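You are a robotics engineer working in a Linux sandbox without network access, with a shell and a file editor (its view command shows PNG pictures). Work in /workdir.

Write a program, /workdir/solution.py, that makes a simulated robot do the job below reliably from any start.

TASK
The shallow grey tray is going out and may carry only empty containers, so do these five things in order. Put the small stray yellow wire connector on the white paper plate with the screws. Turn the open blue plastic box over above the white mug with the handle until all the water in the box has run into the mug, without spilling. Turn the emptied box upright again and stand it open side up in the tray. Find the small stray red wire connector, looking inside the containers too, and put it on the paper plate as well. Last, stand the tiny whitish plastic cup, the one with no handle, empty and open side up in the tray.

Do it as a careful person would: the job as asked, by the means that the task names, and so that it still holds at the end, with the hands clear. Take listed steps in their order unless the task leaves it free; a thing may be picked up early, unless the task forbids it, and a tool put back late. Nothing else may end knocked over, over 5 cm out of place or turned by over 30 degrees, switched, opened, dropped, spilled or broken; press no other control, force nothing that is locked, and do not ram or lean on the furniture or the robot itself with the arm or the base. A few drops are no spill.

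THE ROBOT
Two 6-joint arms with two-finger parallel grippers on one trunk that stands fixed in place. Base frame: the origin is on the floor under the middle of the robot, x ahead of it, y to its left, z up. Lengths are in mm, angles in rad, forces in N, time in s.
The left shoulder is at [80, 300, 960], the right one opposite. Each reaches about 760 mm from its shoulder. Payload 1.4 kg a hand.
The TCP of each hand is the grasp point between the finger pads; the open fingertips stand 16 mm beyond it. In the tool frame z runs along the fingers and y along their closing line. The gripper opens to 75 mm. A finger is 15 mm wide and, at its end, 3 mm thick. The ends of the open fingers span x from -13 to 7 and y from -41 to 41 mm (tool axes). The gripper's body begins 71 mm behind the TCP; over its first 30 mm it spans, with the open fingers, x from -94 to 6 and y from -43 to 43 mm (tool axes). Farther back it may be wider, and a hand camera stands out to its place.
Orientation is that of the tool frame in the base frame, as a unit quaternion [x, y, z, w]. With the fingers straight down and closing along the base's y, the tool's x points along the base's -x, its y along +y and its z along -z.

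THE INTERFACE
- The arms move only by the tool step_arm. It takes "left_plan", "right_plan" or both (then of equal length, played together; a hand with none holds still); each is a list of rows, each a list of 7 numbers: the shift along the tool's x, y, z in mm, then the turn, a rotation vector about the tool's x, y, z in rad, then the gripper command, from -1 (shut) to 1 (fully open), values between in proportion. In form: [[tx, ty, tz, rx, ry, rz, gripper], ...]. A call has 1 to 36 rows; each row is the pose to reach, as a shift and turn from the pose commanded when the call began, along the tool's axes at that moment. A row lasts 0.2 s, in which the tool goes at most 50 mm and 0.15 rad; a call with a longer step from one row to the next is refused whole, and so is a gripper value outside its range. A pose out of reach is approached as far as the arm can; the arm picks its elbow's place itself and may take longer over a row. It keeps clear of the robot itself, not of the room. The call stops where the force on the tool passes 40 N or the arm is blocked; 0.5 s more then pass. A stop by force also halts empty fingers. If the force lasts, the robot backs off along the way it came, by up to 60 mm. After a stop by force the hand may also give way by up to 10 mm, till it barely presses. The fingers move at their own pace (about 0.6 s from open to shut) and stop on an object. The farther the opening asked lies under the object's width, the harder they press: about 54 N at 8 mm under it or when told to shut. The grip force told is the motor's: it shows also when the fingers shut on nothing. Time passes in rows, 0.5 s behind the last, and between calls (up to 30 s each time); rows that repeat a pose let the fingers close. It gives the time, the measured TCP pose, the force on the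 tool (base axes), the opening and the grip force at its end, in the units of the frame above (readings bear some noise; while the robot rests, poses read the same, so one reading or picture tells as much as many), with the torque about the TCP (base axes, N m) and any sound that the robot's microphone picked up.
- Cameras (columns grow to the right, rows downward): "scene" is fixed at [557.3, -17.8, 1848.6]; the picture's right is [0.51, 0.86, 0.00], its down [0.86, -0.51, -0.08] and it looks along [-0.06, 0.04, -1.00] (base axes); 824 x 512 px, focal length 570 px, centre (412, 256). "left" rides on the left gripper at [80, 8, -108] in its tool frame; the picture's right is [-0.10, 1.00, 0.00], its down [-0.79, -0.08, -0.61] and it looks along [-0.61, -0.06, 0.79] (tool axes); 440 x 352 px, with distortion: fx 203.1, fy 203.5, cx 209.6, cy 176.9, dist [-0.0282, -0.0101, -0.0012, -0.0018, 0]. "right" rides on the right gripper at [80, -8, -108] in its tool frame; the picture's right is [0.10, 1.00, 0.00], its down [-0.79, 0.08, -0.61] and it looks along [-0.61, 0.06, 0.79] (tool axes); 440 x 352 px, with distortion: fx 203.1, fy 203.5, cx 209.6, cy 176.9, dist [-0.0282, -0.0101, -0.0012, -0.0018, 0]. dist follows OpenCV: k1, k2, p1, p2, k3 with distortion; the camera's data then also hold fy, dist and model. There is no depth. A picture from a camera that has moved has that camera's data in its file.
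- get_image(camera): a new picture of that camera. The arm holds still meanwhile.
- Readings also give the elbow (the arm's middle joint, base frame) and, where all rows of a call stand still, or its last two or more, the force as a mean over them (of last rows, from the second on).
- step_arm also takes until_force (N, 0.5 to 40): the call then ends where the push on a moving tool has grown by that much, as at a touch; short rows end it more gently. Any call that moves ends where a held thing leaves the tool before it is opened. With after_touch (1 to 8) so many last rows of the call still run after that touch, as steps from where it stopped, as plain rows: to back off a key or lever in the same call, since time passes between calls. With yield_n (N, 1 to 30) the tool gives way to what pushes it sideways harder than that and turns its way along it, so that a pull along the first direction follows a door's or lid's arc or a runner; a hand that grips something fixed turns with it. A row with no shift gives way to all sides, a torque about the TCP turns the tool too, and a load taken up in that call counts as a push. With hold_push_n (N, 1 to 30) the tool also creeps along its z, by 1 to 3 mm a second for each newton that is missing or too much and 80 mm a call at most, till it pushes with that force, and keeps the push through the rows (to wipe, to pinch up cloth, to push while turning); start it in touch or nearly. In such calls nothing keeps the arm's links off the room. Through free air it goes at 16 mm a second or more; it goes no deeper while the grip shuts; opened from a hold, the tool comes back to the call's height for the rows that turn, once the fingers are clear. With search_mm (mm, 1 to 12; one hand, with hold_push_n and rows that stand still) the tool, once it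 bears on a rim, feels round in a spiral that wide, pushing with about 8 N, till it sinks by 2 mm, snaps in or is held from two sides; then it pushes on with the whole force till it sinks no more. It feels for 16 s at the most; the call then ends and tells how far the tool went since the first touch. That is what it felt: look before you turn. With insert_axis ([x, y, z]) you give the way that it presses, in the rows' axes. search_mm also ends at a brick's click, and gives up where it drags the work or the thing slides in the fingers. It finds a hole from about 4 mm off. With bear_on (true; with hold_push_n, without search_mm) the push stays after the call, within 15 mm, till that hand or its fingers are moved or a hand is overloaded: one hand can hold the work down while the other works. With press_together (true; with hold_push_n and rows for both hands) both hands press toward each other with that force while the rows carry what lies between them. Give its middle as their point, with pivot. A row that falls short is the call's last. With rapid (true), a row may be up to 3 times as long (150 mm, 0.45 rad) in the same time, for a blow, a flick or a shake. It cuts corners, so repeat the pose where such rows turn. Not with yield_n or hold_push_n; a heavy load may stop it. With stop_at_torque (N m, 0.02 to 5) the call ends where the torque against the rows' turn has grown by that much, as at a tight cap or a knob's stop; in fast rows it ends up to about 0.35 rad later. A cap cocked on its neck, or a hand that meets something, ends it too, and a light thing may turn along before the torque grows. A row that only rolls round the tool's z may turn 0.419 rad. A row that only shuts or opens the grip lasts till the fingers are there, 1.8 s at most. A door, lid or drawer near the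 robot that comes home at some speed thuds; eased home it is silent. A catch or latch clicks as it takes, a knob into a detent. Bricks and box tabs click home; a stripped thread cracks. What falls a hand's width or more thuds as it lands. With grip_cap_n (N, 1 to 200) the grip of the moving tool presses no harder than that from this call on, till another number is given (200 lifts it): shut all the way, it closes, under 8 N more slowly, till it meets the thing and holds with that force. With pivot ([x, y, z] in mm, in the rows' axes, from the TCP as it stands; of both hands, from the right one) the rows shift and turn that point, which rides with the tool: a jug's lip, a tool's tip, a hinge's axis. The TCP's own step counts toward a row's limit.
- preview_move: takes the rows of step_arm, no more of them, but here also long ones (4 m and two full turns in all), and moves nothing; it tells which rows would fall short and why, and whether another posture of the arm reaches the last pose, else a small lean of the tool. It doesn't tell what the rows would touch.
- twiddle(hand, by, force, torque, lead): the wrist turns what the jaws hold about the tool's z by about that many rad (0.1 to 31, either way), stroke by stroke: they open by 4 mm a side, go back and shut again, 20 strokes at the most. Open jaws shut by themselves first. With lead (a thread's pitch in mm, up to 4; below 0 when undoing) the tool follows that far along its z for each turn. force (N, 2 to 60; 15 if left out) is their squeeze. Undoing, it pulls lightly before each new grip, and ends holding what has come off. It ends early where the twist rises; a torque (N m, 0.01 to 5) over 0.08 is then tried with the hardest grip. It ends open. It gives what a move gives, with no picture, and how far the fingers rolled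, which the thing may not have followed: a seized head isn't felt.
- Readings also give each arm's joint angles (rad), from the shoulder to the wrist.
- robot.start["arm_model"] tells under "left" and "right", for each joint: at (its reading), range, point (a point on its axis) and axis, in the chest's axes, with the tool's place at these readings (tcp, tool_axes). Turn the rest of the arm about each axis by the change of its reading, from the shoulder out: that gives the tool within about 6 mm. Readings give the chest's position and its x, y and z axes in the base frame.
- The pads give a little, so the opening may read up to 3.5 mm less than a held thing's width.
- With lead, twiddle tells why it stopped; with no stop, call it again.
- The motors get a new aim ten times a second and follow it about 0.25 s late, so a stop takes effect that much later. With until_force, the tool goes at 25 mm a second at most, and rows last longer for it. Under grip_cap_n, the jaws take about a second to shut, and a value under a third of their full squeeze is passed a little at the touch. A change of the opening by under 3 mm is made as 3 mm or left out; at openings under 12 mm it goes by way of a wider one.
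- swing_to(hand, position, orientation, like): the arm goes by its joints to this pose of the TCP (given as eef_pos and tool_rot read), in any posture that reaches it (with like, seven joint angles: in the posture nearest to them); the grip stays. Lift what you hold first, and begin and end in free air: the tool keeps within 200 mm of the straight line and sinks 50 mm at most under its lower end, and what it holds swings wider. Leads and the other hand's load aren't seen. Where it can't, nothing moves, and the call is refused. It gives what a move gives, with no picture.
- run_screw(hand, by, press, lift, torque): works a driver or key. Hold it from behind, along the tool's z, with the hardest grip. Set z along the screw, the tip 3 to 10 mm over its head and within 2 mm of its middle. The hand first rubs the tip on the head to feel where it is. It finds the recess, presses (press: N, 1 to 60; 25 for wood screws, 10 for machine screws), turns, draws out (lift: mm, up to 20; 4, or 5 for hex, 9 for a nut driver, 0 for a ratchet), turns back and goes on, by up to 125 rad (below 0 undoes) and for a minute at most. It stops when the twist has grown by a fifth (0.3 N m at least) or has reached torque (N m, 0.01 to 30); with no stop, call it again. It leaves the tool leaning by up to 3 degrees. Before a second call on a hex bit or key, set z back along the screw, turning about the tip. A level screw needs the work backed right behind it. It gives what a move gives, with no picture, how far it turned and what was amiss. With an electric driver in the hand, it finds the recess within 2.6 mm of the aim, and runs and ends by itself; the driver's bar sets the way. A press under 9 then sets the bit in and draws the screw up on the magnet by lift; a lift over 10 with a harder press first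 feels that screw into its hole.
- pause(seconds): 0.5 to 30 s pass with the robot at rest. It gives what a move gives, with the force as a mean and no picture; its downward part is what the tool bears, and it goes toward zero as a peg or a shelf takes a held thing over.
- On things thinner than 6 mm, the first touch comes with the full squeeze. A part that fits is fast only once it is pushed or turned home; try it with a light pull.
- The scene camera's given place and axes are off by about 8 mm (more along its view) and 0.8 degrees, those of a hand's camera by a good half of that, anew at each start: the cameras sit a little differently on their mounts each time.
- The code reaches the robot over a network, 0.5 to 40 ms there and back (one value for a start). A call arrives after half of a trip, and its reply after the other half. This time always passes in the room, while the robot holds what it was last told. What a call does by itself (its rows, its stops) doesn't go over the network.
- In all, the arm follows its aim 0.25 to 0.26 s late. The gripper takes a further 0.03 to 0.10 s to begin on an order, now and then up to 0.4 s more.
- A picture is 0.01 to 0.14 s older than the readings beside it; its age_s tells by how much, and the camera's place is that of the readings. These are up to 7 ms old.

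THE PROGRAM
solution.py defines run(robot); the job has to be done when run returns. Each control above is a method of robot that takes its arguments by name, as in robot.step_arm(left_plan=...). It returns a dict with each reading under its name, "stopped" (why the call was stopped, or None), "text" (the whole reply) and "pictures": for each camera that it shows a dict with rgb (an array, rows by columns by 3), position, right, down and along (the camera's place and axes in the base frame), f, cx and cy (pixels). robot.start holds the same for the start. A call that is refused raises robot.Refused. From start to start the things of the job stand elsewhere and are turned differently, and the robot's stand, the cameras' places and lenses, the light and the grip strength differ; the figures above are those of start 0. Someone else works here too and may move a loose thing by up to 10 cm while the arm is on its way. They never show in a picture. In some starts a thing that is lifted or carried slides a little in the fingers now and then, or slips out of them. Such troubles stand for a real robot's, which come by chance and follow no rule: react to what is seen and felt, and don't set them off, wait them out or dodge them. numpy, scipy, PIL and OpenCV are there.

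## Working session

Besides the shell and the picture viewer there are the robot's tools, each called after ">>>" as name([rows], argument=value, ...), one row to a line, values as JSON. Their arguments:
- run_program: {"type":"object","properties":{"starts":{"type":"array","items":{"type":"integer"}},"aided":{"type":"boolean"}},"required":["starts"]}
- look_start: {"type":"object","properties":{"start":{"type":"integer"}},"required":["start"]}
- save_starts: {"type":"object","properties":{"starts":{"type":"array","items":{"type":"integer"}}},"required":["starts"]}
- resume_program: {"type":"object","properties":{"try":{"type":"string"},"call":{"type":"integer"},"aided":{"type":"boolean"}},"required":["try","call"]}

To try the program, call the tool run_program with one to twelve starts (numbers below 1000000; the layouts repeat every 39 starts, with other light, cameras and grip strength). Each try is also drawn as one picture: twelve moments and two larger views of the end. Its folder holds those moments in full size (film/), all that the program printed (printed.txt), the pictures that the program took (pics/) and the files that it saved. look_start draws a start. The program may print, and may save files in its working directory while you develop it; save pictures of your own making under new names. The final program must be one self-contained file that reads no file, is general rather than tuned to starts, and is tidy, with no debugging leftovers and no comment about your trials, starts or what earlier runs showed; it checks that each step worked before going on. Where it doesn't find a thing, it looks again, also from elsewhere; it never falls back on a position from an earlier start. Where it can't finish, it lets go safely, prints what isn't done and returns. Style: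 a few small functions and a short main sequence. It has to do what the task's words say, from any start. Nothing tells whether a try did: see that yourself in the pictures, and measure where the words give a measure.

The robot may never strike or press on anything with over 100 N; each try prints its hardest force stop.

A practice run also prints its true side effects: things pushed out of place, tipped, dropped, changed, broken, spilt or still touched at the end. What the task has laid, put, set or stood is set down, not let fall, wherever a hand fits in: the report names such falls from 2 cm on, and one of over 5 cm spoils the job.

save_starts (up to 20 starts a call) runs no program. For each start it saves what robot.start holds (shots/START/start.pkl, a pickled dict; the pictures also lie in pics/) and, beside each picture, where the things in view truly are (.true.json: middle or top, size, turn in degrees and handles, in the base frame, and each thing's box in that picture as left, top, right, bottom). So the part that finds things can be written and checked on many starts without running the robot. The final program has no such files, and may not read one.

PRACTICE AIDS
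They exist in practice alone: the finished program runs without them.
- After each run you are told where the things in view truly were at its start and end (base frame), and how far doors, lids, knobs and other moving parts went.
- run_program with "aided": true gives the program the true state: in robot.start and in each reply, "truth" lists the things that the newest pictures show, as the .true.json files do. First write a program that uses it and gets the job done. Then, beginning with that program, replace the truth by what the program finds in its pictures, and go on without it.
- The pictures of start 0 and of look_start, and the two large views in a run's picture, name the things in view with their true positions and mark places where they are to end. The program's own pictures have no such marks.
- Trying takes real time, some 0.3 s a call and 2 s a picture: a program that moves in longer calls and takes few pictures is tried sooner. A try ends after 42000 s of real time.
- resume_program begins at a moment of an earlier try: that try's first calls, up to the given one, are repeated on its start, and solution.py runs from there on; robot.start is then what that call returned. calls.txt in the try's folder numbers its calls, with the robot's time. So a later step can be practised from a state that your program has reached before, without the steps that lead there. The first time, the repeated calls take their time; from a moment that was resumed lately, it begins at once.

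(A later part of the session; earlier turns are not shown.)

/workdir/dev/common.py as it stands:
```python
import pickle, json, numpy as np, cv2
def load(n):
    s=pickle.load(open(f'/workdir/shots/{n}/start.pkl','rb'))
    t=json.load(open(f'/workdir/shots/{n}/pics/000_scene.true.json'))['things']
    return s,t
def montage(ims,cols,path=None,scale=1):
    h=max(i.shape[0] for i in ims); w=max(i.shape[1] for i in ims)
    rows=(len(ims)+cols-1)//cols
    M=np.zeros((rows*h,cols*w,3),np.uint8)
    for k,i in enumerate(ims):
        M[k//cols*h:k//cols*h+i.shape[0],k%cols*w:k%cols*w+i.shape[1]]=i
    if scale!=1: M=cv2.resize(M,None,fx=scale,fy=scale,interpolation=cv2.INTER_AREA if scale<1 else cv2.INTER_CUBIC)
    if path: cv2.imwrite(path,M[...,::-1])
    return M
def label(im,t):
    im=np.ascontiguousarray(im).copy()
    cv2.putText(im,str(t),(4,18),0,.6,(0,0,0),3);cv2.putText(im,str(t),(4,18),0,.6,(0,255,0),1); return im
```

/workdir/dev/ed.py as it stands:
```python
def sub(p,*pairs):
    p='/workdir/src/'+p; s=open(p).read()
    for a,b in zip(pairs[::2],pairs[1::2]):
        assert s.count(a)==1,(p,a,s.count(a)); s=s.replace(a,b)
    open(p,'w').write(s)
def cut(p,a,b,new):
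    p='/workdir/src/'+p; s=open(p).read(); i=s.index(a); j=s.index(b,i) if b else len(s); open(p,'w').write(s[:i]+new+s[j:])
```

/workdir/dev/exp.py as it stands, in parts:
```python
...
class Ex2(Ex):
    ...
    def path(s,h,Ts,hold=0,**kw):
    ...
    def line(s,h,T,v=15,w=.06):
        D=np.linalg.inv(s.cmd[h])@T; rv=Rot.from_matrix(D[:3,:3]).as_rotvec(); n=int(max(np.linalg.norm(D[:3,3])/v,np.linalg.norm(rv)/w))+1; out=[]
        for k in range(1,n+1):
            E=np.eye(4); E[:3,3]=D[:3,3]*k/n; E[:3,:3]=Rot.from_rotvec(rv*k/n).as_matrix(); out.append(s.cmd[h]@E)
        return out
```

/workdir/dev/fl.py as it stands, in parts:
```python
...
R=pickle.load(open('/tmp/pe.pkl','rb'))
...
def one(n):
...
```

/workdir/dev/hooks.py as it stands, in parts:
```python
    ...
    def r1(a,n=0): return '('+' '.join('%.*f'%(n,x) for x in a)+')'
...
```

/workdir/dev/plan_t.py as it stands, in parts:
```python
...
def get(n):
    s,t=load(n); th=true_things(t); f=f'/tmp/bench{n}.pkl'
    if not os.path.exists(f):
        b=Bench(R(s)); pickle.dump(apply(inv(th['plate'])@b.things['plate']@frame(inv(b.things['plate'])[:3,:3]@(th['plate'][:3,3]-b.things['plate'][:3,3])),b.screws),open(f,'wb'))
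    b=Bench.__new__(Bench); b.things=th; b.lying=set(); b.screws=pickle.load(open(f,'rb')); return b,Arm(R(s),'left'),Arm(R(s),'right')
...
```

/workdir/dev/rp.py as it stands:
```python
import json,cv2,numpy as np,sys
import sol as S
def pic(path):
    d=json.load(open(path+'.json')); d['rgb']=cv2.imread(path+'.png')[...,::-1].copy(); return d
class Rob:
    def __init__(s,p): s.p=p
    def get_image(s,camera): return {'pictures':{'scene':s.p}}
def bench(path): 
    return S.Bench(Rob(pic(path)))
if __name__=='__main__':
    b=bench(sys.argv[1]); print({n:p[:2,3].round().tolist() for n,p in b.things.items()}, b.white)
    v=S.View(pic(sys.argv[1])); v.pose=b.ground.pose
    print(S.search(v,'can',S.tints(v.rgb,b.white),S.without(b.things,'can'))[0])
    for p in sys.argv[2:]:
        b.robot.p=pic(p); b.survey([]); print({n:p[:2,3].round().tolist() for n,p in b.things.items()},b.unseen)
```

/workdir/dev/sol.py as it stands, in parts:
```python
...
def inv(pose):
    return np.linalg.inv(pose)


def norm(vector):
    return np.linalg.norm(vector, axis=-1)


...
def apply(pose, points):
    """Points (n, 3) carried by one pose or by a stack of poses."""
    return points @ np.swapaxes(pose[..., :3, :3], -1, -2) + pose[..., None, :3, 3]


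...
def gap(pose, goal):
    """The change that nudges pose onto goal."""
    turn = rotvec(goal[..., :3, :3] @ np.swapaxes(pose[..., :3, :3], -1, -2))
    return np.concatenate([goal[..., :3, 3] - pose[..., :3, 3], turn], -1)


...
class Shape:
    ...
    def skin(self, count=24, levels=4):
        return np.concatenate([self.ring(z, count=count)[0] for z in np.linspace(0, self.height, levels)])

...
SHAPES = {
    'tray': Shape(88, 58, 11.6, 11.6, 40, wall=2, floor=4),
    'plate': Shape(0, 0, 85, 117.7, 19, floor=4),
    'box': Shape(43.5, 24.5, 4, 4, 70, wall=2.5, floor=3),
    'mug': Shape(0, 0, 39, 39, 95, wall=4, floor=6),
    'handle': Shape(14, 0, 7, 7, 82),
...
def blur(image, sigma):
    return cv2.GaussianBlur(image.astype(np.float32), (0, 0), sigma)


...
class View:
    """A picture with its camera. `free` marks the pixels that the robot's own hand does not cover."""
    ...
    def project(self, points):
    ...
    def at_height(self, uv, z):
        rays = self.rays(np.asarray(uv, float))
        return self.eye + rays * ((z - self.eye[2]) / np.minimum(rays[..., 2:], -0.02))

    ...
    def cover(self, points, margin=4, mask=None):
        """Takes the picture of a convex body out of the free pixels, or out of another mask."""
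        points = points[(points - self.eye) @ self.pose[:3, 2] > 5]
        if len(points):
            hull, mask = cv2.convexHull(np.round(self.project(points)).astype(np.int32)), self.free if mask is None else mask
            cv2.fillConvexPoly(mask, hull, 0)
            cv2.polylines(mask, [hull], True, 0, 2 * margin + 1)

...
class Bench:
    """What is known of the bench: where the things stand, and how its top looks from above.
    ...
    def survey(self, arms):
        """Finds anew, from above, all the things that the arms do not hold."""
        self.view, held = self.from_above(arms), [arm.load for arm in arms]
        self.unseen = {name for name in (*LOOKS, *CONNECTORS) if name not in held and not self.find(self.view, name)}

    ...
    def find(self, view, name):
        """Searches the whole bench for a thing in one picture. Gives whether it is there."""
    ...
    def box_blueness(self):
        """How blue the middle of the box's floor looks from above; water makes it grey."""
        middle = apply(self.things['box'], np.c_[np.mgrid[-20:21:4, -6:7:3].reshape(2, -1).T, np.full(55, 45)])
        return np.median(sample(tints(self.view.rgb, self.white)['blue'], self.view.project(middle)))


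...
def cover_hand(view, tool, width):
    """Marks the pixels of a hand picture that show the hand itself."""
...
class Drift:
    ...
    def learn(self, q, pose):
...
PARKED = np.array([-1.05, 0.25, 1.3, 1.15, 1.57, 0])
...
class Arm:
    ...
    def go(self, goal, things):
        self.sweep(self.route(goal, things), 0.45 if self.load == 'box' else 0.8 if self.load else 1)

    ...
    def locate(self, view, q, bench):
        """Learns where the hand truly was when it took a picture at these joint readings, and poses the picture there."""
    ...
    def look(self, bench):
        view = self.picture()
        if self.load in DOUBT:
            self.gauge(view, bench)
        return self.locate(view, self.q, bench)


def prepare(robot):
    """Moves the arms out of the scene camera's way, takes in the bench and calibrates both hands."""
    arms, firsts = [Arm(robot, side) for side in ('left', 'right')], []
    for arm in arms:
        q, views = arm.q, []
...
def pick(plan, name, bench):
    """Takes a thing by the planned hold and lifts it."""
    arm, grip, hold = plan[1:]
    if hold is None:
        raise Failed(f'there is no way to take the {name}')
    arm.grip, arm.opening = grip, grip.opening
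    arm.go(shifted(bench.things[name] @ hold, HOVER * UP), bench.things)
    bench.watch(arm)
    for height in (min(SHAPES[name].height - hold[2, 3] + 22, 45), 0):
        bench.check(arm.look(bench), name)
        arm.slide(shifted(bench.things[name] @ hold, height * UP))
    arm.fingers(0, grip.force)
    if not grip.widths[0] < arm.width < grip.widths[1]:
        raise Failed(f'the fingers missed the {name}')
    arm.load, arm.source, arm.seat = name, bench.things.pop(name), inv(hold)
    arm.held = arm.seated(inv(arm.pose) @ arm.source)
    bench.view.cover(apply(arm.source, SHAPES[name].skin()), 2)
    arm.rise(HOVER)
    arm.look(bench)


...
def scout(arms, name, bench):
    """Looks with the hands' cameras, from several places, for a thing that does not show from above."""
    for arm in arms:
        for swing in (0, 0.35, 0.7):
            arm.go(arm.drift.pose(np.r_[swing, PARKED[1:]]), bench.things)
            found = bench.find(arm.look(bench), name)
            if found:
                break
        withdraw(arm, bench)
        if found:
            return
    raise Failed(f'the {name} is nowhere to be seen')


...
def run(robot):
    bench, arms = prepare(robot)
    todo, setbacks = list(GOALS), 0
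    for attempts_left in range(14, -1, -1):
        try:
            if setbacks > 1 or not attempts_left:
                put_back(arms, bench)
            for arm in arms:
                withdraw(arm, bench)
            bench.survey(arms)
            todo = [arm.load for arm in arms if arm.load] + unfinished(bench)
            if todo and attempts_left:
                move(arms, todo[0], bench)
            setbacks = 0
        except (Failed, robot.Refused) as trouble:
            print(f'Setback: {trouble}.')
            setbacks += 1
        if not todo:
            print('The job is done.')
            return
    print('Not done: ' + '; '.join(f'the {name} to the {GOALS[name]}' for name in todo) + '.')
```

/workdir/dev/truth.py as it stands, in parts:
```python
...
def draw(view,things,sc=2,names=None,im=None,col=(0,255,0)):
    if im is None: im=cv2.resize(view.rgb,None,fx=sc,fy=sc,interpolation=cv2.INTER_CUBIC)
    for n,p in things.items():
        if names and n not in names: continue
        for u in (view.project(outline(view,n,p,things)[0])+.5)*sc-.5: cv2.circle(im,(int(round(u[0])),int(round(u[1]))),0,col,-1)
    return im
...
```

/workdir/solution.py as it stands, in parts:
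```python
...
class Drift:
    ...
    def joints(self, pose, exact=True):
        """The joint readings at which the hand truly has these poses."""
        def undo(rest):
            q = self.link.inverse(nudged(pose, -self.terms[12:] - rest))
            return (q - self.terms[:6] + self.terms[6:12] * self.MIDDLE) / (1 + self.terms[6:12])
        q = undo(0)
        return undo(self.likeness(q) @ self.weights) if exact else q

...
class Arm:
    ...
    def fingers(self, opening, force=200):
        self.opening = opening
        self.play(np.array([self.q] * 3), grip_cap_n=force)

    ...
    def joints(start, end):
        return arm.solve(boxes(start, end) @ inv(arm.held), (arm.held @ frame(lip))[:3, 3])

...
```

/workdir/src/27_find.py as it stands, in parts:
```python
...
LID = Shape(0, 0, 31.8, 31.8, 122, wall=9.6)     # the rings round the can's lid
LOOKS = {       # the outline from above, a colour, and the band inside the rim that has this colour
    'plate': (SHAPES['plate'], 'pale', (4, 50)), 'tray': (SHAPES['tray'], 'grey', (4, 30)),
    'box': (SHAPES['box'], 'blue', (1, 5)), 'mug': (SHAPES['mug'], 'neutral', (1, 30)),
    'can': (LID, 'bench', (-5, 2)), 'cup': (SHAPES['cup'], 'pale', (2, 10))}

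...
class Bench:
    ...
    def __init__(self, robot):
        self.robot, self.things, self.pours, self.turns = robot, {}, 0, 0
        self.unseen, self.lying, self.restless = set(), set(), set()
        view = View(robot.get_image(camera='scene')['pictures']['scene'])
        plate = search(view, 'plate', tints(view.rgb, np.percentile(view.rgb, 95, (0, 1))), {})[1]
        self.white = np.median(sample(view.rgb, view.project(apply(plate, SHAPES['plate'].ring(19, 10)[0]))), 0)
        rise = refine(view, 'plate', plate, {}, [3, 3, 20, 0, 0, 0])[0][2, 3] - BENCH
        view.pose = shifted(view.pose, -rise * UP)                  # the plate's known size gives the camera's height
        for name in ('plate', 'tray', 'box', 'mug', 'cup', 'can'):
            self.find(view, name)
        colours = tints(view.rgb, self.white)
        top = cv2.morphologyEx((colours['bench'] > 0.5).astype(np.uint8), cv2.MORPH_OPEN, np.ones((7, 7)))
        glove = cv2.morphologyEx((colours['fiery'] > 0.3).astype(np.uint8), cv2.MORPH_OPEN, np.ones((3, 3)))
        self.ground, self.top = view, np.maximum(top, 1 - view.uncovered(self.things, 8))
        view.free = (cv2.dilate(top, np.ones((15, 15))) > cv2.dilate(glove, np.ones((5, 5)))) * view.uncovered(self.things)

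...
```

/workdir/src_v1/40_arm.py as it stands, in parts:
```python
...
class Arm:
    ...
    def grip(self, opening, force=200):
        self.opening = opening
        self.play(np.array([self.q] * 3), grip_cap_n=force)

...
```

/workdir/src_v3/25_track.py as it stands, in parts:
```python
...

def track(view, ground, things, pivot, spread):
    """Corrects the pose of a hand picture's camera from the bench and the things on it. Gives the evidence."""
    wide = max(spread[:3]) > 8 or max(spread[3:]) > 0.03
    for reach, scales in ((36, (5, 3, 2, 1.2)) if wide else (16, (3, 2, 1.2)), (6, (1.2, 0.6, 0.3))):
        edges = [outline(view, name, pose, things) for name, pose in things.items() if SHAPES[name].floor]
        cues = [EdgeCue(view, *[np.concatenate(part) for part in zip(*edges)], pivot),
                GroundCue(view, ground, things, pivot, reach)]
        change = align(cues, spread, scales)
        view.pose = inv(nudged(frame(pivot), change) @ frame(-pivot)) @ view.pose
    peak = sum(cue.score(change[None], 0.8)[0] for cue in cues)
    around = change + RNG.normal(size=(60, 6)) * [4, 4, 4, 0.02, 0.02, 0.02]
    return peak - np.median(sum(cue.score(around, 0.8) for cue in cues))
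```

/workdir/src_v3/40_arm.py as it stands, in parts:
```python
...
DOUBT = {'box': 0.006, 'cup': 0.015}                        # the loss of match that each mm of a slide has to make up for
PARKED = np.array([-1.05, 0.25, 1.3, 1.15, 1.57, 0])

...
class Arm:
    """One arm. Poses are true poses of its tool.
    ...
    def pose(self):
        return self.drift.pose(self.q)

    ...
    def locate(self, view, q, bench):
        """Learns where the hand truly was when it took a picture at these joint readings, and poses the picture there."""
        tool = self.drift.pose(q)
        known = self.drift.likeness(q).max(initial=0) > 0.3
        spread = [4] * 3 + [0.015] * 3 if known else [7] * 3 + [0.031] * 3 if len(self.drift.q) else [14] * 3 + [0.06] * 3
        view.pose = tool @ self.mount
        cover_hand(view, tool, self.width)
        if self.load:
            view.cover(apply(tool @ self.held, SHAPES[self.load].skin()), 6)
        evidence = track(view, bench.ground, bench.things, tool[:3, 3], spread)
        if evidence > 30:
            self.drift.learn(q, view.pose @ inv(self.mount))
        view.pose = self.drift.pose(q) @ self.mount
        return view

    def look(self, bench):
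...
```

```bash
cd /workdir/dev; python3 - <<'EOF'
from ed import sub,cut
cut('25_track.py',"def track(","        edges = [outline",'''def track(view, ground, things, pivot, doubt):
    """Corrects the pose of a hand picture's camera, off by about doubt (mm), from the bench and the things on it.

    Gives the evidence for the new pose.
    """
    spread = doubt * np.repeat([1, 0.0042], 3)
    for reach, scales in ((min(int(4.5 * doubt), 64), (5, 3, 2, 1.2)[doubt < 5:]), (6, (1.2, 0.6, 0.3))):
''')
cut('40_arm.py',"        spread = [4] * 3","        view.pose = self.drift.pose(q) @ self.mount\n        return view",'''        view.pose = tool @ self.mount
        cover_hand(view, tool, self.width)
        if self.load:
            view.cover(apply(tool @ self.held, SHAPES[self.load].skin()), 6)
        for doubt, needed in SEARCHES[0 if known else 1 if len(self.drift.q) else 2:]:
            view.pose = tool @ self.mount
            if track(view, bench.ground, bench.things, tool[:3, 3], doubt) > needed:
                self.drift.learn(q, view.pose @ inv(self.mount))
                break
''')
sub('40_arm.py',"PARKED = ","SEARCHES = ((4, 30), (7.5, 40), (14, 55), (22, 55))          # ever wider searches for the hand, and the evidence each needs\nPARKED = ")
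EOF
python3 build.py; python3 - <<'EOF'
import fl,numpy as np,cv2,sol as S,pickle
np.set_printoptions(precision=1,suppress=True)
old=S.Arm.locate
def loc(a,v,q,b):
    if a.side=='right':
        for sp in(14,14,14,22,22,22):
            tool=a.drift.pose(q); v.pose=tool@a.mount; S.cover_hand(v,tool,a.width); ev=S._t(v,b.ground,b.things,tool[:3,3],sp); g=S.gap(tool,v.pose@S.inv(a.mount)); print(sp,round(ev),g[:3],np.degrees(g[3:]))
        print({k:p[:2,3] for k,p in b.things.items()},fl.R[1112]['off'],fl.R[1112]['err'])
        cv2.imwrite('/workdir/out/a.png',(b.ground.rgb*(0.4+0.6*b.ground.free[...,None])).astype(np.uint8)[...,::-1])
    return old(a,v,q,b)
S.Arm.locate=loc
fl.one(1112)
EOF
```

```text
14 21 [-51.1   4.2  68.8] [-3.6  5.2  1.4]
14 12 [-36.4 -18.4  21.1] [3.6 7.1 4.4]
14 24 [-60.   17.  -14.2] [ 0.5 -3.2 -1.2]
22 15 [-25.9 -22.6  50.4] [ 1.4 12.4 -0.7]
22 30 [-68.5  16.3 -11.1] [ 0.4 -2.1 -4.7]
22 20 [-49.  -10.1  94.7] [-6.1  6.  -1.1]
{'plate': array([660. , -92.8]), 'tray': array([474.8,  72.5]), 'box': array([576.6, 347.3]), 'mug': array([617.4, 184.7]), 'handle': array([652.6, 228.2]), 'cup': array([ 348.1, -131.5]), 'can': array([ 442., -134.])} [14.9 -6.1] {'plate': np.float64(0.6599324266215949), 'box': np.float64(2.5293143821147486), 'mug': np.float64(5.652185559531746), 'handle': np.float64(6.084207994398059), 'tray': np.float64(0.6599324266215949), 'cup': np.float64(1.0552050325159197), 'can': np.float64(0.9142058635040085), 'yellow': np.float64(0.9142058635040085), 'red': np.float64(1.100107880591007)}
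```

```bash
cd /workdir/dev; python3 - <<'EOF'
import fl,numpy as np,cv2,sol as S,pickle
from truth import draw
np.set_printoptions(precision=1,suppress=True)
old=S.Arm.locate; oldm=S.find_mount
def fm(views,w):
    m0=views[0].pose.copy(); m=oldm(views,w); g=S.gap(m0,m); print('mount',g[:3],np.degrees(g[3:])); return m
S.find_mount=fm
def loc(a,v,q,b):
    if a.side=='right':
        tool=a.drift.pose(q); v.pose=tool@a.mount; S.cover_hand(v,tool,a.width)
        pts=v.at_height(np.dstack(np.meshgrid(np.arange(440),np.arange(352))),S.BENCH); uv=b.ground.project(pts).astype(np.float32)
        g=cv2.remap((b.ground.rgb*(0.4+0.6*b.ground.free[...,None])).astype(np.uint8),uv,None,cv2.INTER_LINEAR)
        cv2.imwrite('/workdir/out/a.png',np.hstack([g,draw(v,b.things,1)])[...,::-1])
    return None
S.Arm.locate=loc
try: fl.one(1112)
except Exception as e: pass
try: 
    import json; s,t=fl.load(1112); S.Arm.locate=lambda a,v,q,b: (loc(a,v,q,b),S.track(v,b.ground,b.things,a.read[:3,3],4)); fl.one(1112)
except Exception as e: print(e)
EOF
```

```text
mount [-6.3  1.2  5. ] [-0.4 -0.7  0.3]
mount [-6.4  1.   5.1] [-0.5 -0.7  0.3]
mount [-5.1 -0.8  7.8] [ 0.6 -0.   0.1]
```

View /workdir/out/a.png

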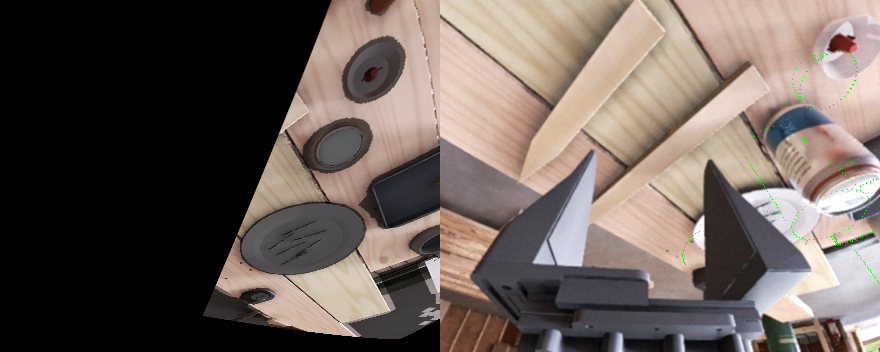

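```bash
cd /workdir/dev; python3 - <<'EOF'
from ed import sub,cut
sub('60_steps.py',"""    arm.grip, arm.opening = grip, grip.opening
""","""    if not len(arm.drift.q):                                        # no picture has shown yet where this hand truly is
        arm.look_out(0.4, bench)
    arm.grip, arm.opening = grip, grip.opening
""","""            arm.go(arm.drift.pose(np.r_[swing, PARKED[1:]]), bench.things)
            found = bench.find(arm.look(bench), name)
""","""            found = bench.find(arm.look_out(swing, bench), name)
""","""    bench, arms = prepare(robot)
    todo""","""    try:
        bench, arms = prepare(robot)
    except (Failed, robot.Refused) as trouble:
        print(f'Nothing is done: {trouble}.')
        return
    todo""")
sub('40_arm.py',"""        return self.locate(view, self.q, bench)
""","""        return self.locate(view, self.q, bench)

    def look_out(self, swing, bench):
        \"\"\"Looks from high above the bench, with the arm swung inward by an angle.\"\"\"
        self.go(self.drift.pose(np.r_[swing, PARKED[1:]]), bench.things)
        return self.look(bench)
""")
EOF
python3 build.py; cat > sr.py <<'EOF'
"""replay the surveys of self-contained runs"""
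import os; os.environ['OMP_NUM_THREADS']='1'
import sys,glob,numpy as np,cv2; cv2.setNumThreads(1)
import sol as S
from rp import pic,Rob
from multiprocessing import Pool
def one(d):
    fs=sorted(f[:-4] for f in glob.glob(d+'/pics/*_scene.png'))[1:]; b=S.Bench(Rob(pic(fs[0]))); ref=b.ground.rgb.astype(float); out=[]
    st={}
    if not hasattr(S,'_o'): S._o=(S.search,S.refine)
    def search(v,n,*a): r=S._o[0](v,n,*a); st[n]=r[0]; return r
    def refine(v,n,*a): r=S._o[1](v,n,*a); st[n+'m']=r[1]; return r
    S.search,S.refine=search,refine
    for f in fs[1:]:
        p=pic(f)
        if (np.abs(cv2.blur(p['rgb'].astype(float)-ref,(5,5))).max(2)>30).mean()>0.035: continue
        b.robot.p=p; old=dict(b.things); b.survey([])
        mv=[k for k in old if S.norm(S.gap(old[k],b.things[k])[:2])>7]
        out.append('+'.join(mv)+(' UNSEEN%s'%b.unseen if b.unseen else ''))
    return d[-12:],out,'cup %.2f/%.2f'%(st['cup'],st['cupm']),'blue %.2f'%b.box_blueness()
if __name__=='__main__':
    with Pool(2) as P:
        for r in P.imap(one,sorted(glob.glob(f'/workdir/runs/{sys.argv[1]}_*'))): print(*r,flush=True)
EOF
time python3 sr.py 012
```

```text
012_start195 ['', 'yellow', 'box', 'red', 'cup'] cup 0.41/0.56 blue 1.00
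012_start196 ['', 'yellow', 'box', 'box', 'red', 'cup'] cup 0.25/0.54 blue 0.89
_start390033 ['', "can+red UNSEEN{'cup'}", "yellow UNSEEN{'cup'}"] cup 0.09/0.18 blue 0.00
_start390038 ['', 'yellow', '', 'box', 'red'] cup 0.61/0.40 blue 1.00
2_start39022 ['', 'yellow', 'box', 'red', 'cup'] cup 0.33/0.61 blue 0.86
2_start39023 ['', 'yellow', '', 'box', 'red', 'cup'] cup 0.27/0.55 blue 1.00
12_start3918 ['', 'yellow', 'box', 'red', 'cup'] cup 0.28/0.52 blue 0.76
12_start3920 ['', 'yellow', '', 'box', 'red', 'cup'] cup 0.50/0.66 blue 0.85
012_start393 ['', 'yellow', 'box', 'red', 'cup'] cup 0.30/0.57 blue 0.69
012_start394 ['', 'yellow', 'box', 'red', 'cup'] cup 0.28/0.58 blue 1.00
012_start791 ['', 'yellow', 'box', 'box', 'red', 'cup'] cup 0.49/0.66 blue 1.00
012_start796 ['', 'yellow', 'box', 'red', 'cup'] cup 0.26/0.56 blue 1.00
real	1m27.336s
user	2m38.189s
sys	0m2.672s
```

```bash
cd /workdir/dev; python3 - <<'EOF'
from ed import sub,cut
sub('27_find.py',"""    'can': (LID, 'bench', (-5, 2)), 'cup': (SHAPES['cup'], 'pale', (2, 10))}""","""    'cup': (SHAPES['cup'], 'pale', (2, 10)), 'can': (LID, 'bench', (-5, 2))}""",
"for name in ('plate', 'tray', 'box', 'mug', 'cup', 'can'):","for name in LOOKS:")
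s=open('hooks.py').read()
s+='''    import os
    mode=open('/workdir/dev/MODE').read().split() if os.path.exists('/workdir/dev/MODE') else []
    if 'drop' in mode:
        oldsw=S.Arm.sweep; done=set(); rng=np.random.default_rng()
        def sweep(arm,joints,pace=1.0):
            b=STATE.get('bench')
            if arm.load in mode and arm.load not in done and len(joints)==41 and (arm.load!='box' or b.pours):
                done.add(arm.load); k=int(rng.integers(1,34)); oldsw(arm,joints[:k],pace); say('DROP',arm.load,r1((arm.pose@arm.held)[:3,3]),show=True)
                load,arm.load=arm.load,None; arm.fingers(min(75,arm.width+14)); arm.load=load; arm.fingers(0,arm.grip.force)
            return oldsw(arm,joints,pace)
        S.Arm.sweep=sweep
'''
open('hooks.py','w').write(s)
EOF
echo "drop yellow red cup" > MODE; python3 build.py; python3 dry.py 0 33; cp ../solution.py ../out/solution_v3.py; printf "import sys; sys.path.insert(0,'/workdir/dev')\nfrom harness import run\n" > ../solution.py
```

```text
 0 | y R 1.3 l-36 s0.45 | b L 2.6 l-50 s0.90 P 1.3 s0.13 e55 j5 67 t115 | r R 2.1 l-28 s0.17 | c R 0.7 l6 s0.21 8s
33 | y R 2.6 l-36 s0.39 | b L 2.9 l-50 s0.28 P 2.0 s0.11 e53 j5 73 t115 | r R 5.5 l-36 s0.72 | c R 0.4 l-30 s0.69 5s
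```

>>> run_program(starts=[2000,2003,2006,2009,2012,2015,2018,2021])

```text
start 2000: the program ran to its end; ended at 250 s after 121 calls; force stops 0; side effects: none; picture: runs/021_start2000/film.png
truly, at the start (base frame, mm): wire connector middle [495.0, 42.0, 764.0], turned 135.0 degrees; paper plate middle [680.0, -122.0, 757.0], turned 135.0 degrees; single outlet box middle [540.0, 238.0, 782.0], turned -105.0 degrees; mug middle [642.0, 113.0, 795.0], turned 51.0 degrees; fixings tray middle [495.0, 42.0, 767.0], turned 135.0 degrees; wire connector middle [370.0, -161.0, 764.0], turned 135.0 degrees; small cup middle [370.0, -161.0, 763.0], turned 135.0 degrees; cleated plank top middle [522.0, -218.0, 719.0], turned 135.0 degrees; drink can middle [463.0, -164.0, 808.0], turned 150.0 degrees; wooden stake middle [476.0, -443.0, 755.0], turned 138.0 degrees; wooden stake middle [570.0, -360.0, 755.0], turned 141.0 degrees; work glove middle [226.0, -199.0, 754.0]; wood screw middle [629.0, -144.0, 756.0], turned 135.0 degrees; wood screw middle [674.0, -163.0, 756.0], turned 150.0 degrees; wood screw middle [650.0, -117.0, 756.0], turned 125.0 degrees; wood screw middle [694.0, -136.0, 756.0], turned 140.0 degrees
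truly, at the end (base frame, mm): wire connector middle [620.0, -113.0, 765.0], turned -180.0 degrees; paper plate middle [680.0, -122.0, 757.0], turned 135.0 degrees; single outlet box middle [459.0, 81.0, 786.0], turned -49.0 degrees; mug middle [642.0, 113.0, 795.0], turned 51.0 degrees; fixings tray middle [495.0, 42.0, 767.0], turned 135.0 degrees; wire connector middle [430.0, -66.0, 754.0], turned 33.0 degrees; small cup middle [369.0, -163.0, 763.0], turned 138.0 degrees; wooden stake middle [476.0, -443.0, 755.0], turned 138.0 degrees
23 39 DROP yellow (463 51 856)
24 40   ! None ['heard: thud']
25 43 Setback: the yellow slipped out of the fingers.
102 202 DROP red (447 -162 944)
104 206 Setback: the red slipped out of the fingers.
110 222 Setback: the red has moved.
112 229 Setback: there is no way to take the red.
113 229 Setback: there is no way to take the red.
114 229 Setback: there is no way to take the red.
115 229 Setback: there is no way to take the red.
116 229 Setback: there is no way to take the red.
117 229 Setback: there is no way to take the red.
118 229 Setback: there is no way to take the red.
119 229 Setback: there is no way to take the red.
120 229 Setback: there is no way to take the red.
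121 229 Not done: the red to the plate; the cup to the tray.
121 229 real 960

start 2003: the program ran to its end; ended at 113 s after 50 calls; force stops 0; side effects: wirenut yellow was dropped, not set down; wire connector was let fall 14 cm into its place; picture: runs/021_start2003/film.png
truly, at the start (base frame, mm): wire connector middle [424.0, 42.0, 764.0], turned 135.0 degrees; paper plate middle [610.0, -122.0, 757.0], turned 135.0 degrees; single outlet box middle [521.0, 260.0, 782.0], turned -33.0 degrees; mug middle [640.0, 117.0, 795.0], turned 143.0 degrees; fixings tray middle [424.0, 42.0, 767.0], turned 135.0 degrees; wire connector middle [299.0, -161.0, 764.0], turned 135.0 degrees; small cup middle [299.0, -161.0, 763.0], turned 135.0 degrees; drink can middle [393.0, -164.0, 808.0], turned 150.0 degrees; wooden stake middle [499.0, -360.0, 755.0], turned 141.0 degrees; cleated plank top middle [451.0, -218.0, 719.0], turned 135.0 degrees; wooden stake middle [405.0, -443.0, 755.0], turned 138.0 degrees; wood screw middle [559.0, -144.0, 756.0], turned 135.0 degrees; wood screw middle [603.0, -163.0, 756.0], turned 150.0 degrees; wood screw middle [579.0, -117.0, 756.0], turned 125.0 degrees; work glove middle [155.0, -199.0, 754.0]; layout sheet middle [660.0, 395.0, 748.0], its own corners [[831.0, 436.0, 748.0], [664.0, 572.0, 745.0], [488.0, 355.0, 747.0], [656.0, 219.0, 744.0]], 100% lying open
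truly, at the end (base frame, mm): wire connector middle [547.0, 5.0, 754.0], turned 73.0 degrees; paper plate middle [610.0, -122.0, 757.0], turned 135.0 degrees; single outlet box middle [521.0, 260.0, 782.0], turned -33.0 degrees; mug middle [640.0, 117.0, 795.0], turned 143.0 degrees; fixings tray middle [424.0, 42.0, 767.0], turned 135.0 degrees; wire connector middle [299.0, -161.0, 764.0], turned 135.0 degrees; small cup middle [299.0, -161.0, 763.0], turned 135.0 degrees; wooden stake middle [405.0, -443.0, 755.0], turned 138.0 degrees
24 43 DROP yellow (545 -35 888)
25 44   ! None ['heard: thud']
26 46 Setback: the yellow slipped out of the fingers.
32 62 Setback: the yellow is not where it was.
37 79 Setback: the yellow has moved.
39 86 Setback: there is no way to take the yellow.
40 86 Setback: there is no way to take the yellow.
41 86 Setback: there is no way to take the yellow.
42 86 Setback: there is no way to take the yellow.
43 86 Setback: there is no way to take the yellow.
44 86 Setback: there is no way to take the yellow.
45 86 Setback: there is no way to take the yellow.
46 86 Setback: there is no way to take the yellow.
47 86 Setback: there is no way to take the yellow.
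48 86 Setback: there is no way to take the yellow.
49 86 Setback: there is no way to take the yellow.
50 86 Not done: the yellow to the plate; the box to the tray; the red to the plate; the cup to the tray.
50 86 real 292

start 2006: the program ran to its end; ended at 391 s after 191 calls; force stops 0; side effects: wirenut yellow was dropped, not set down; wire connector was let fall 11 cm into its place; picture: runs/021_start2006/film.png
truly, at the start (base frame, mm): wire connector middle [460.0, 7.0, 764.0], turned 135.0 degrees; paper plate middle [645.0, -157.0, 757.0], turned 135.0 degrees; single outlet box middle [539.0, 265.0, 783.0], turned 21.0 degrees; mug middle [630.0, 102.0, 795.0], turned 56.0 degrees; fixings tray middle [460.0, 7.0, 767.0], turned 135.0 degrees; wire connector middle [334.0, -196.0, 764.0], turned 135.0 degrees; small cup middle [334.0, -196.0, 763.0], turned 135.0 degrees; drink can middle [428.0, -199.0, 808.0], turned 150.0 degrees; cleated plank top middle [487.0, -254.0, 719.0], turned 135.0 degrees; wooden stake middle [535.0, -396.0, 755.0], turned 141.0 degrees; wooden stake middle [440.0, -478.0, 755.0], turned 138.0 degrees; work glove middle [191.0, -235.0, 754.0]; wood screw middle [594.0, -180.0, 756.0], turned 135.0 degrees; wood screw middle [614.0, -152.0, 756.0], turned 125.0 degrees; wood screw middle [639.0, -199.0, 756.0], turned 150.0 degrees; wood screw middle [659.0, -171.0, 756.0], turned 140.0 degrees
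truly, at the end (base frame, mm): wire connector middle [586.0, -150.0, 759.0], turned -145.0 degrees; paper plate middle [645.0, -157.0, 757.0], turned 135.0 degrees; single outlet box middle [422.0, 42.0, 786.0], turned 135.0 degrees; mug middle [630.0, 102.0, 795.0], turned 56.0 degrees; fixings tray middle [460.0, 7.0, 767.0], turned 135.0 degrees; wire connector middle [591.0, -207.0, 761.0], turned -42.0 degrees; small cup middle [478.0, -35.0, 767.0], turned -28.0 degrees; wooden stake middle [440.0, -478.0, 755.0], turned 138.0 degrees; cleated plank top middle [487.0, -254.0, 719.0], turned 135.0 degrees
26 44 DROP yellow (568 -136 878)
27 45   ! None ['heard: thud']
28 48 Setback: the yellow slipped out of the fingers.
81 166 DROP red (483 -225 945)
82 168   ! None ['heard: thud']
83 170 Setback: the red slipped out of the fingers.
100 208 Setback: the red is nowhere to be seen.
115 239 Setback: the red is nowhere to be seen.
121 252 Setback: there is no way to take the red.
164 338 DROP cup (431 -78 870)
165 339   ! None ['heard: thud']
166 344 Setback: the cup slipped out of the fingers.
191 391 The job is done.
191 391 real 1349

start 2009: the program ran to its end; ended at 321 s after 163 calls; force stops 0; side effects: wirenut yellow was dropped, not set down; wirenut red was dropped, not set down; dose cup was dropped, not set down; picture: runs/021_start2009/film.png
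truly, at the start (base frame, mm): wire connector middle [460.0, 78.0, 764.0], turned 135.0 degrees; paper plate middle [645.0, -86.0, 757.0], turned 135.0 degrees; single outlet box middle [561.0, 351.0, 783.0], turned 121.0 degrees; mug middle [613.0, 200.0, 795.0], turned 50.0 degrees; fixings tray middle [460.0, 78.0, 767.0], turned 135.0 degrees; wire connector middle [334.0, -126.0, 764.0], turned 135.0 degrees; small cup middle [334.0, -126.0, 763.0], turned 135.0 degrees; wooden stake middle [440.0, -408.0, 755.0], turned 138.0 degrees; cleated plank top middle [487.0, -183.0, 719.0], turned 135.0 degrees; wooden stake middle [535.0, -325.0, 755.0], turned 141.0 degrees; drink can middle [428.0, -128.0, 808.0], turned 150.0 degrees; work glove middle [191.0, -164.0, 754.0]; wood screw middle [594.0, -109.0, 756.0], turned 135.0 degrees; wood screw middle [639.0, -128.0, 756.0], turned 150.0 degrees; wood screw middle [614.0, -81.0, 756.0], turned 125.0 degrees; wood screw middle [659.0, -100.0, 756.0], turned 140.0 degrees
truly, at the end (base frame, mm): wire connector middle [584.0, -78.0, 765.0], turned 168.0 degrees; paper plate middle [645.0, -86.0, 757.0], turned 135.0 degrees; single outlet box middle [421.0, 113.0, 786.0], turned 135.0 degrees; mug middle [613.0, 200.0, 795.0], turned 50.0 degrees; fixings tray middle [460.0, 78.0, 767.0], turned 135.0 degrees; wire connector middle [622.0, -145.0, 765.0], turned 56.0 degrees; small cup middle [491.0, 36.0, 767.0], turned -168.0 degrees; wooden stake middle [440.0, -408.0, 755.0], turned 138.0 degrees
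23 40 DROP yellow (513 6 884)
24 41   ! None ['heard: thud']
25 44 Setback: the yellow slipped out of the fingers.
99 198 DROP red (532 -136 933)
100 199   ! None ['heard: thud']
101 201 Setback: the red slipped out of the fingers.
138 270 DROP cup (352 -122 888)
139 271   ! None ['heard: thud']
140 276 Setback: the cup slipped out of the fingers.
163 321 The job is done.
163 321 real 1217

start 2012: the program ran to its end; ended at 270 s after 128 calls; force stops 0; side effects: wirenut red was dropped, not set down; wire connector was let fall 18 cm into its place; picture: runs/021_start2012/film.png
truly, at the start (base frame, mm): wire connector middle [424.0, 42.0, 764.0], turned 135.0 degrees; paper plate middle [610.0, -122.0, 757.0], turned 135.0 degrees; single outlet box middle [534.0, 292.0, 783.0], turned 30.0 degrees; mug middle [601.0, 146.0, 795.0], turned -39.0 degrees; fixings tray middle [424.0, 42.0, 767.0], turned 135.0 degrees; wire connector middle [299.0, -161.0, 764.0], turned 135.0 degrees; small cup middle [299.0, -161.0, 763.0], turned 135.0 degrees; drink can middle [393.0, -164.0, 808.0], turned 150.0 degrees; wooden stake middle [499.0, -360.0, 755.0], turned 141.0 degrees; cleated plank top middle [451.0, -218.0, 719.0], turned 135.0 degrees; wooden stake middle [405.0, -443.0, 755.0], turned 138.0 degrees; wood screw middle [559.0, -144.0, 756.0], turned 135.0 degrees; wood screw middle [603.0, -163.0, 756.0], turned 150.0 degrees; wood screw middle [579.0, -117.0, 756.0], turned 125.0 degrees; work glove middle [155.0, -199.0, 754.0]; wood screw middle [624.0, -136.0, 756.0], turned 140.0 degrees
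truly, at the end (base frame, mm): wire connector middle [550.0, -113.0, 758.0], turned -18.0 degrees; paper plate middle [610.0, -122.0, 757.0], turned 135.0 degrees; single outlet box middle [386.0, 76.0, 786.0], turned 135.0 degrees; mug middle [601.0, 146.0, 795.0], turned -39.0 degrees; fixings tray middle [424.0, 42.0, 767.0], turned 135.0 degrees; wire connector middle [350.0, -151.0, 760.0], turned 120.0 degrees; small cup middle [299.0, -161.0, 763.0], turned 135.0 degrees; wooden stake middle [405.0, -443.0, 755.0], turned 138.0 degrees; cleated plank top middle [451.0, -218.0, 719.0], turned 135.0 degrees; wooden stake middle [499.0, -360.0, 755.0], turned 141.0 degrees
26 45 DROP yellow (511 8 848)
27 47   ! None ['heard: thud']
28 49 Setback: the yellow slipped out of the fingers.
34 67 Setback: the yellow has moved.
114 230 DROP red (361 -141 928)
115 231   ! None ['heard: thud']
116 234 Setback: the red slipped out of the fingers.
119 240 Setback: there is no way to take the red.
120 240 Setback: there is no way to take the red.
121 240 Setback: there is no way to take the red.
122 240 Setback: there is no way to take the red.
123 240 Setback: there is no way to take the red.
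124 240 Setback: there is no way to take the red.
125 240 Setback: there is no way to take the red.
126 240 Setback: there is no way to take the red.
127 240 Setback: there is no way to take the red.
128 240 Not done: the red to the plate; the cup to the tray.
128 240 real 1037

start 2015: the program ran to its end; ended at 374 s after 183 calls; force stops 0; side effects: wirenut red was dropped, not set down; dose cup was dropped, not set down; picture: runs/021_start2015/film.png
truly, at the start (base frame, mm): wire connector middle [424.0, 42.0, 764.0], turned 135.0 degrees; paper plate middle [610.0, -122.0, 757.0], turned 135.0 degrees; single outlet box middle [433.0, 229.0, 782.0], turned 150.0 degrees; mug middle [573.0, 147.0, 795.0], turned -140.0 degrees; fixings tray middle [424.0, 42.0, 767.0], turned 135.0 degrees; wire connector middle [299.0, -161.0, 764.0], turned 135.0 degrees; small cup middle [299.0, -161.0, 763.0], turned 135.0 degrees; drink can middle [393.0, -164.0, 808.0], turned 150.0 degrees; wooden stake middle [499.0, -360.0, 755.0], turned 141.0 degrees; cleated plank top middle [451.0, -218.0, 719.0], turned 135.0 degrees; wooden stake middle [405.0, -443.0, 755.0], turned 138.0 degrees; wood screw middle [559.0, -144.0, 756.0], turned 135.0 degrees; wood screw middle [603.0, -163.0, 756.0], turned 150.0 degrees; wood screw middle [579.0, -117.0, 756.0], turned 125.0 degrees; work glove middle [155.0, -199.0, 754.0]; wood screw middle [624.0, -136.0, 756.0], turned 140.0 degrees
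truly, at the end (base frame, mm): wire connector middle [595.0, -66.0, 765.0], turned -164.0 degrees; paper plate middle [610.0, -122.0, 757.0], turned 135.0 degrees; single outlet box middle [386.0, 75.0, 786.0], turned 136.0 degrees; mug middle [573.0, 147.0, 795.0], turned -140.0 degrees; fixings tray middle [426.0, 42.0, 767.0], turned 135.0 degrees; wire connector middle [558.0, -117.0, 765.0], turned -20.0 degrees; small cup middle [453.0, 2.0, 767.0], turned -51.0 degrees; wooden stake middle [405.0, -443.0, 755.0], turned 138.0 degrees
28 45 DROP yellow (436 19 842)
29 46   ! None ['heard: thud']
30 49 Setback: the yellow slipped out of the fingers.
36 68 Setback: the yellow is not where it was.
115 229 DROP red (452 -148 928)
116 231   ! None ['heard: thud']
117 233 Setback: the red slipped out of the fingers.
154 309 DROP cup (303 -153 892)
155 310   ! None ['heard: thud']
156 315 Setback: the cup slipped out of the fingers.
183 374 The job is done.
183 374 real 1284

start 2018: the program ran to its end; ended at 101 s after 48 calls; force stops 0; side effects: none; picture: runs/021_start2018/film.png
truly, at the start (base frame, mm): wire connector middle [424.0, 42.0, 764.0], turned 135.0 degrees; paper plate middle [610.0, -122.0, 757.0], turned 135.0 degrees; single outlet box middle [518.0, 310.0, 783.0], turned 157.0 degrees; mug middle [583.0, 144.0, 795.0], turned -115.0 degrees; fixings tray middle [424.0, 42.0, 767.0], turned 135.0 degrees; wire connector middle [299.0, -161.0, 764.0], turned 135.0 degrees; small cup middle [299.0, -161.0, 763.0], turned 135.0 degrees; drink can middle [393.0, -164.0, 808.0], turned 150.0 degrees; wooden stake middle [499.0, -360.0, 755.0], turned 141.0 degrees; cleated plank top middle [451.0, -218.0, 719.0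], turned 135.0 degrees; wooden stake middle [405.0, -443.0, 755.0], turned 138.0 degrees; wood screw middle [559.0, -144.0, 756.0], turned 135.0 degrees; wood screw middle [603.0, -163.0, 756.0], turned 150.0 degrees; wood screw middle [579.0, -117.0, 756.0], turned 125.0 degrees; work glove middle [155.0, -199.0, 754.0]; wood screw middle [624.0, -136.0, 756.0], turned 140.0 degrees
truly, at the end (base frame, mm): wire connector middle [543.0, 74.0, 754.0], turned -5.0 degrees; paper plate middle [610.0, -122.0, 757.0], turned 135.0 degrees; single outlet box middle [518.0, 310.0, 783.0], turned 157.0 degrees; mug middle [583.0, 144.0, 795.0], turned -115.0 degrees; fixings tray middle [424.0, 42.0, 767.0], turned 135.0 degrees; wire connector middle [299.0, -161.0, 764.0], turned 135.0 degrees; small cup middle [299.0, -161.0, 763.0], turned 135.0 degrees; wooden stake middle [405.0, -443.0, 755.0], turned 138.0 degrees; cleated plank top middle [451.0, -218.0, 719.0], turned 135.0 degrees
26 45 DROP yellow (524 -44 849)
27 46   ! None ['heard: thud']
28 48 Setback: the yellow slipped out of the fingers.
34 65 Setback: the yellow has moved.
36 73 Setback: there is no way to take the yellow.
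37 73 Setback: there is no way to take the yellow.
38 73 Setback: there is no way to take the yellow.
39 73 Setback: there is no way to take the yellow.
40 73 Setback: there is no way to take the yellow.
41 73 Setback: there is no way to take the yellow.
42 73 Setback: there is no way to take the yellow.
43 73 Setback: there is no way to take the yellow.
44 73 Setback: there is no way to take the yellow.
45 73 Setback: there is no way to take the yellow.
46 73 Setback: there is no way to take the yellow.
47 73 Setback: there is no way to take the yellow.
48 73 Not done: the yellow to the plate; the box to the tray; the red to the plate; the cup to the tray.
48 73 real 265

start 2021: the program ran to its end; ended at 337 s after 164 calls; force stops 0; side effects: wirenut red was dropped, not set down; wire connector was let fall 18 cm into its place; picture: runs/021_start2021/film.png
truly, at the start (base frame, mm): wire connector middle [424.0, 42.0, 764.0], turned 135.0 degrees; paper plate middle [610.0, -122.0, 757.0], turned 135.0 degrees; single outlet box middle [525.0, 257.0, 782.0], turned 96.0 degrees; mug middle [583.0, 136.0, 795.0], turned -158.0 degrees; fixings tray middle [424.0, 42.0, 767.0], turned 135.0 degrees; wire connector middle [299.0, -161.0, 764.0], turned 135.0 degrees; small cup middle [299.0, -161.0, 763.0], turned 135.0 degrees; wooden stake middle [499.0, -360.0, 755.0], turned 141.0 degrees; drink can middle [393.0, -164.0, 808.0], turned 150.0 degrees; cleated plank top middle [451.0, -218.0, 719.0], turned 135.0 degrees; wooden stake middle [405.0, -443.0, 755.0], turned 138.0 degrees; wood screw middle [559.0, -144.0, 756.0], turned 135.0 degrees; wood screw middle [603.0, -163.0, 756.0], turned 150.0 degrees; wood screw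 middle [579.0, -117.0, 756.0], turned 125.0 degrees; work glove middle [155.0, -199.0, 754.0]; wood screw middle [624.0, -136.0, 756.0], turned 140.0 degrees
truly, at the end (base frame, mm): wire connector middle [575.0, -130.0, 759.0], turned -98.0 degrees; paper plate middle [610.0, -122.0, 757.0], turned 135.0 degrees; single outlet box middle [387.0, 75.0, 786.0], turned 134.0 degrees; mug middle [583.0, 136.0, 795.0], turned -158.0 degrees; fixings tray middle [424.0, 42.0, 767.0], turned 135.0 degrees; wire connector middle [547.0, -92.0, 759.0], turned 135.0 degrees; small cup middle [448.0, 8.0, 767.0], turned -11.0 degrees; wooden stake middle [405.0, -443.0, 755.0], turned 138.0 degrees; cleated plank top middle [451.0, -218.0, 719.0], turned 135.0 degrees; work glove middle [-13.0, -428.0, 754.0]; wooden stake middle [499.0, -360.0, 755.0], turned 141.0 degrees
28 46 DROP yellow (498 -14 849)
30 50 Setback: the yellow slipped out of the fingers.
36 68 Setback: the yellow has moved.
120 241 DROP red (502 -95 930)
121 242   ! None ['heard: thud']
122 244 Setback: the red slipped out of the fingers.
135 274 DROP cup (366 -77 920)
136 275   ! None ['heard: thud']
137 280 Setback: the cup slipped out of the fingers.
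164 337 The job is done.
164 337 real 1195
```

```bash
cd /workdir/dev; grep -E "SURVEY|Setback|PICK|check red" ../runs/021_start2006/trace.txt | sed -n 9,22p | sed -E 's/pla.*cup/../' | cut -c1-150; for r in 2003 2015; do grep -E "SURVEY|Setback|PICK|check yel" ../runs/021_start$r/trace.txt | sed -n 5,15p | sed -E 's/pla.*cup/../' | cut -c1-150; done; cat > lv.py <<'EOF'
import pickle,sys,cv2,numpy as np
import sol as S
from common import montage,label
tiles=[]; states={}
for run,name,when in(('2000','red',-1),('2003','yellow',-1),('2012','red',-1),('2018','yellow',-1),('2006','red',4),('2021','red',-1)):
    L=pickle.load(open(f'/workdir/runs/021_start{run}/log.pkl','rb')); sv=[]; lying=set()
    for k,a,r in L:
        if k=='get_image' and a['camera']=='scene': pic=r['pictures']['scene']
        if k=='mark' and a=='survey': sv.append((pic,r))
    pic,r=sv[when]; v=S.View(pic); v.pose=r['cam']; p=sv[-1][1]['things'][name]; states[run]=(name,r['things'],r['screws'])
    c=v.project(p[:3,3]+8*S.UP); im=cv2.resize(cv2.getRectSubPix(v.rgb,(90,90),tuple(map(float,c))),None,fx=2,fy=2,interpolation=cv2.INTER_CUBIC)
    e=(v.project(S.apply(p,np.array([[-13,0,7],[13,0,7.]])))-c)*2+89.5; cv2.line(im,*[tuple(map(int,x)) for x in e],(0,255,0),1); tiles.append(label(im,run))
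montage(tiles,6,'/workdir/out/a.png'); pickle.dump(states,open('/tmp/states.pkl','wb'))
EOF
python3 lv.py
```

```text
75 154   check red 0.94 (0.0 0.0) 0.0 
83 170 Setback: the red slipped out of the fingers.
86 176 SURVEY .. 0.68/0.48, can 0.37/-, yel 0.79/-, red 0.15/- UNSEEN blue 1.00
100 208 Setback: the red is nowhere to be seen.
101 208 SURVEY .. 0.68/0.47, can 0.37/-, yel 0.79/-, red 0.16/- UNSEEN blue 1.00
115 239 Setback: the red is nowhere to be seen.
116 239 SURVEY .. 0.67/0.47, can 0.37/-, yel 0.79/-, red 0.16/- UNSEEN blue 1.00
121 252 PICK red right inf None open 25
121 252 Setback: there is no way to take the red.
122 252 SURVEY .. 0.67/0.47, can 0.37/-, yel 0.79/-, red 0.15/- UNSEEN blue 1.00
132 278 PICK red right 6.2 (-15 6 12) open 25
135 283   check red - (0.0 0.0) 0.0 LIES
137 286   check red - (0.0 0.0) 0.0 LIES
151 312 SURVEY .. 0.67/0.47, can 0.41/-, yel 0.79/-, red 0.78/- MOVED 8 blue 1.00
26 46 Setback: the yellow slipped out of the fingers.
29 54 SURVEY .. 1.26/0.45, can 0.40/-, yel 0.76/-, red 0.66/- blue 0.00
29 54 PICK yellow right 7.9 (-30 -11 24) open 25
32 62   check yellow 0.42 (0.0 0.0) 0.0 LIES
32 62 Setback: the yellow is not where it was.
34 70 SURVEY .. 1.23/0.44, can 0.41/-, yel 0.76/-, red 0.65/- blue 0.00
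34 70 PICK yellow right 7.7 (-30 -5 24) open 25
37 79   check yellow 0.65 (3.5 -4.9) -140.0 LIES
37 79 Setback: the yellow has moved.
39 86 SURVEY .. 1.28/0.44, can 0.40/-, yel 0.76/-, red 0.67/- blue 0.00
39 86 PICK yellow right inf None open 26
30 49 Setback: the yellow slipped out of the fingers.
33 57 SURVEY .. 1.37/0.44, can 0.47/-, yel 0.76/-, red 0.69/- blue 0.00
33 57 PICK yellow right 0.9 (15 -36 0) open 25
36 68   check yellow 0.00 (0.0 0.0) 0.0 LIES
36 68 Setback: the yellow is not where it was.
38 76 SURVEY .. 1.36/0.44, can 0.47/-, yel 0.69/- MOVED 53, red 0.68/- blue 0.00
38 76 PICK yellow right 1.4 (-30 -36 0) open 25
41 85   check yellow 0.99 (0.0 0.7) 0.0 
46 91   check yellow 0.96 (0.0 0.0) 0.0 
64 120 SURVEY .. 1.36/0.44, can 0.47/-, yel 0.71/-, red 0.69/- blue 0.00
64 120 PICK box left 3.5 (-0 -40 0) open 75.0
```

View /workdir/out/a.png

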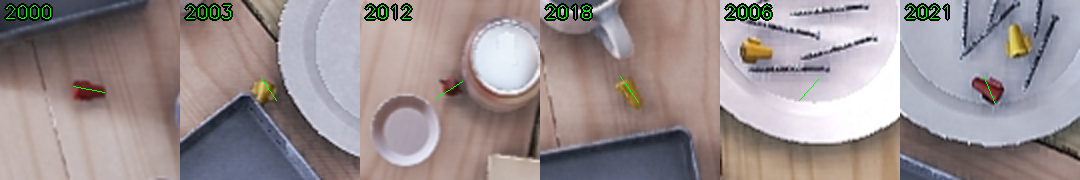

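```bash
cd /workdir/dev; python3 - <<'EOF'
import pickle,cv2,numpy as np,sol as S
from common import montage,label
L=pickle.load(open('/workdir/runs/021_start2015/log.pkl','rb')); tiles=[]
for k,a,r in L:
    if k=='get_image' and 50<r.get('time',0)<80 or (k=='get_image' and 'time' not in r and 0):
        pass
t=0
for k,a,r in L:
    if k=='step_arm': t=r['time']
    if k=='get_image' and 50<t<80:
        p=r['pictures'][a['camera']]; v=S.View(p)
        if a['camera']=='scene': c=v.project(np.array([424,42,760.])); im=cv2.resize(cv2.getRectSubPix(v.rgb,(150,150),tuple(map(float,c))),(220,220))
        else: im=cv2.resize(v.rgb,(275,220))
        tiles.append(label(im,'%.0f'%t))
cv2.imwrite('/workdir/out/a.png',np.hstack(tiles)[...,::-1])
EOF
```

```text
(no output)
```

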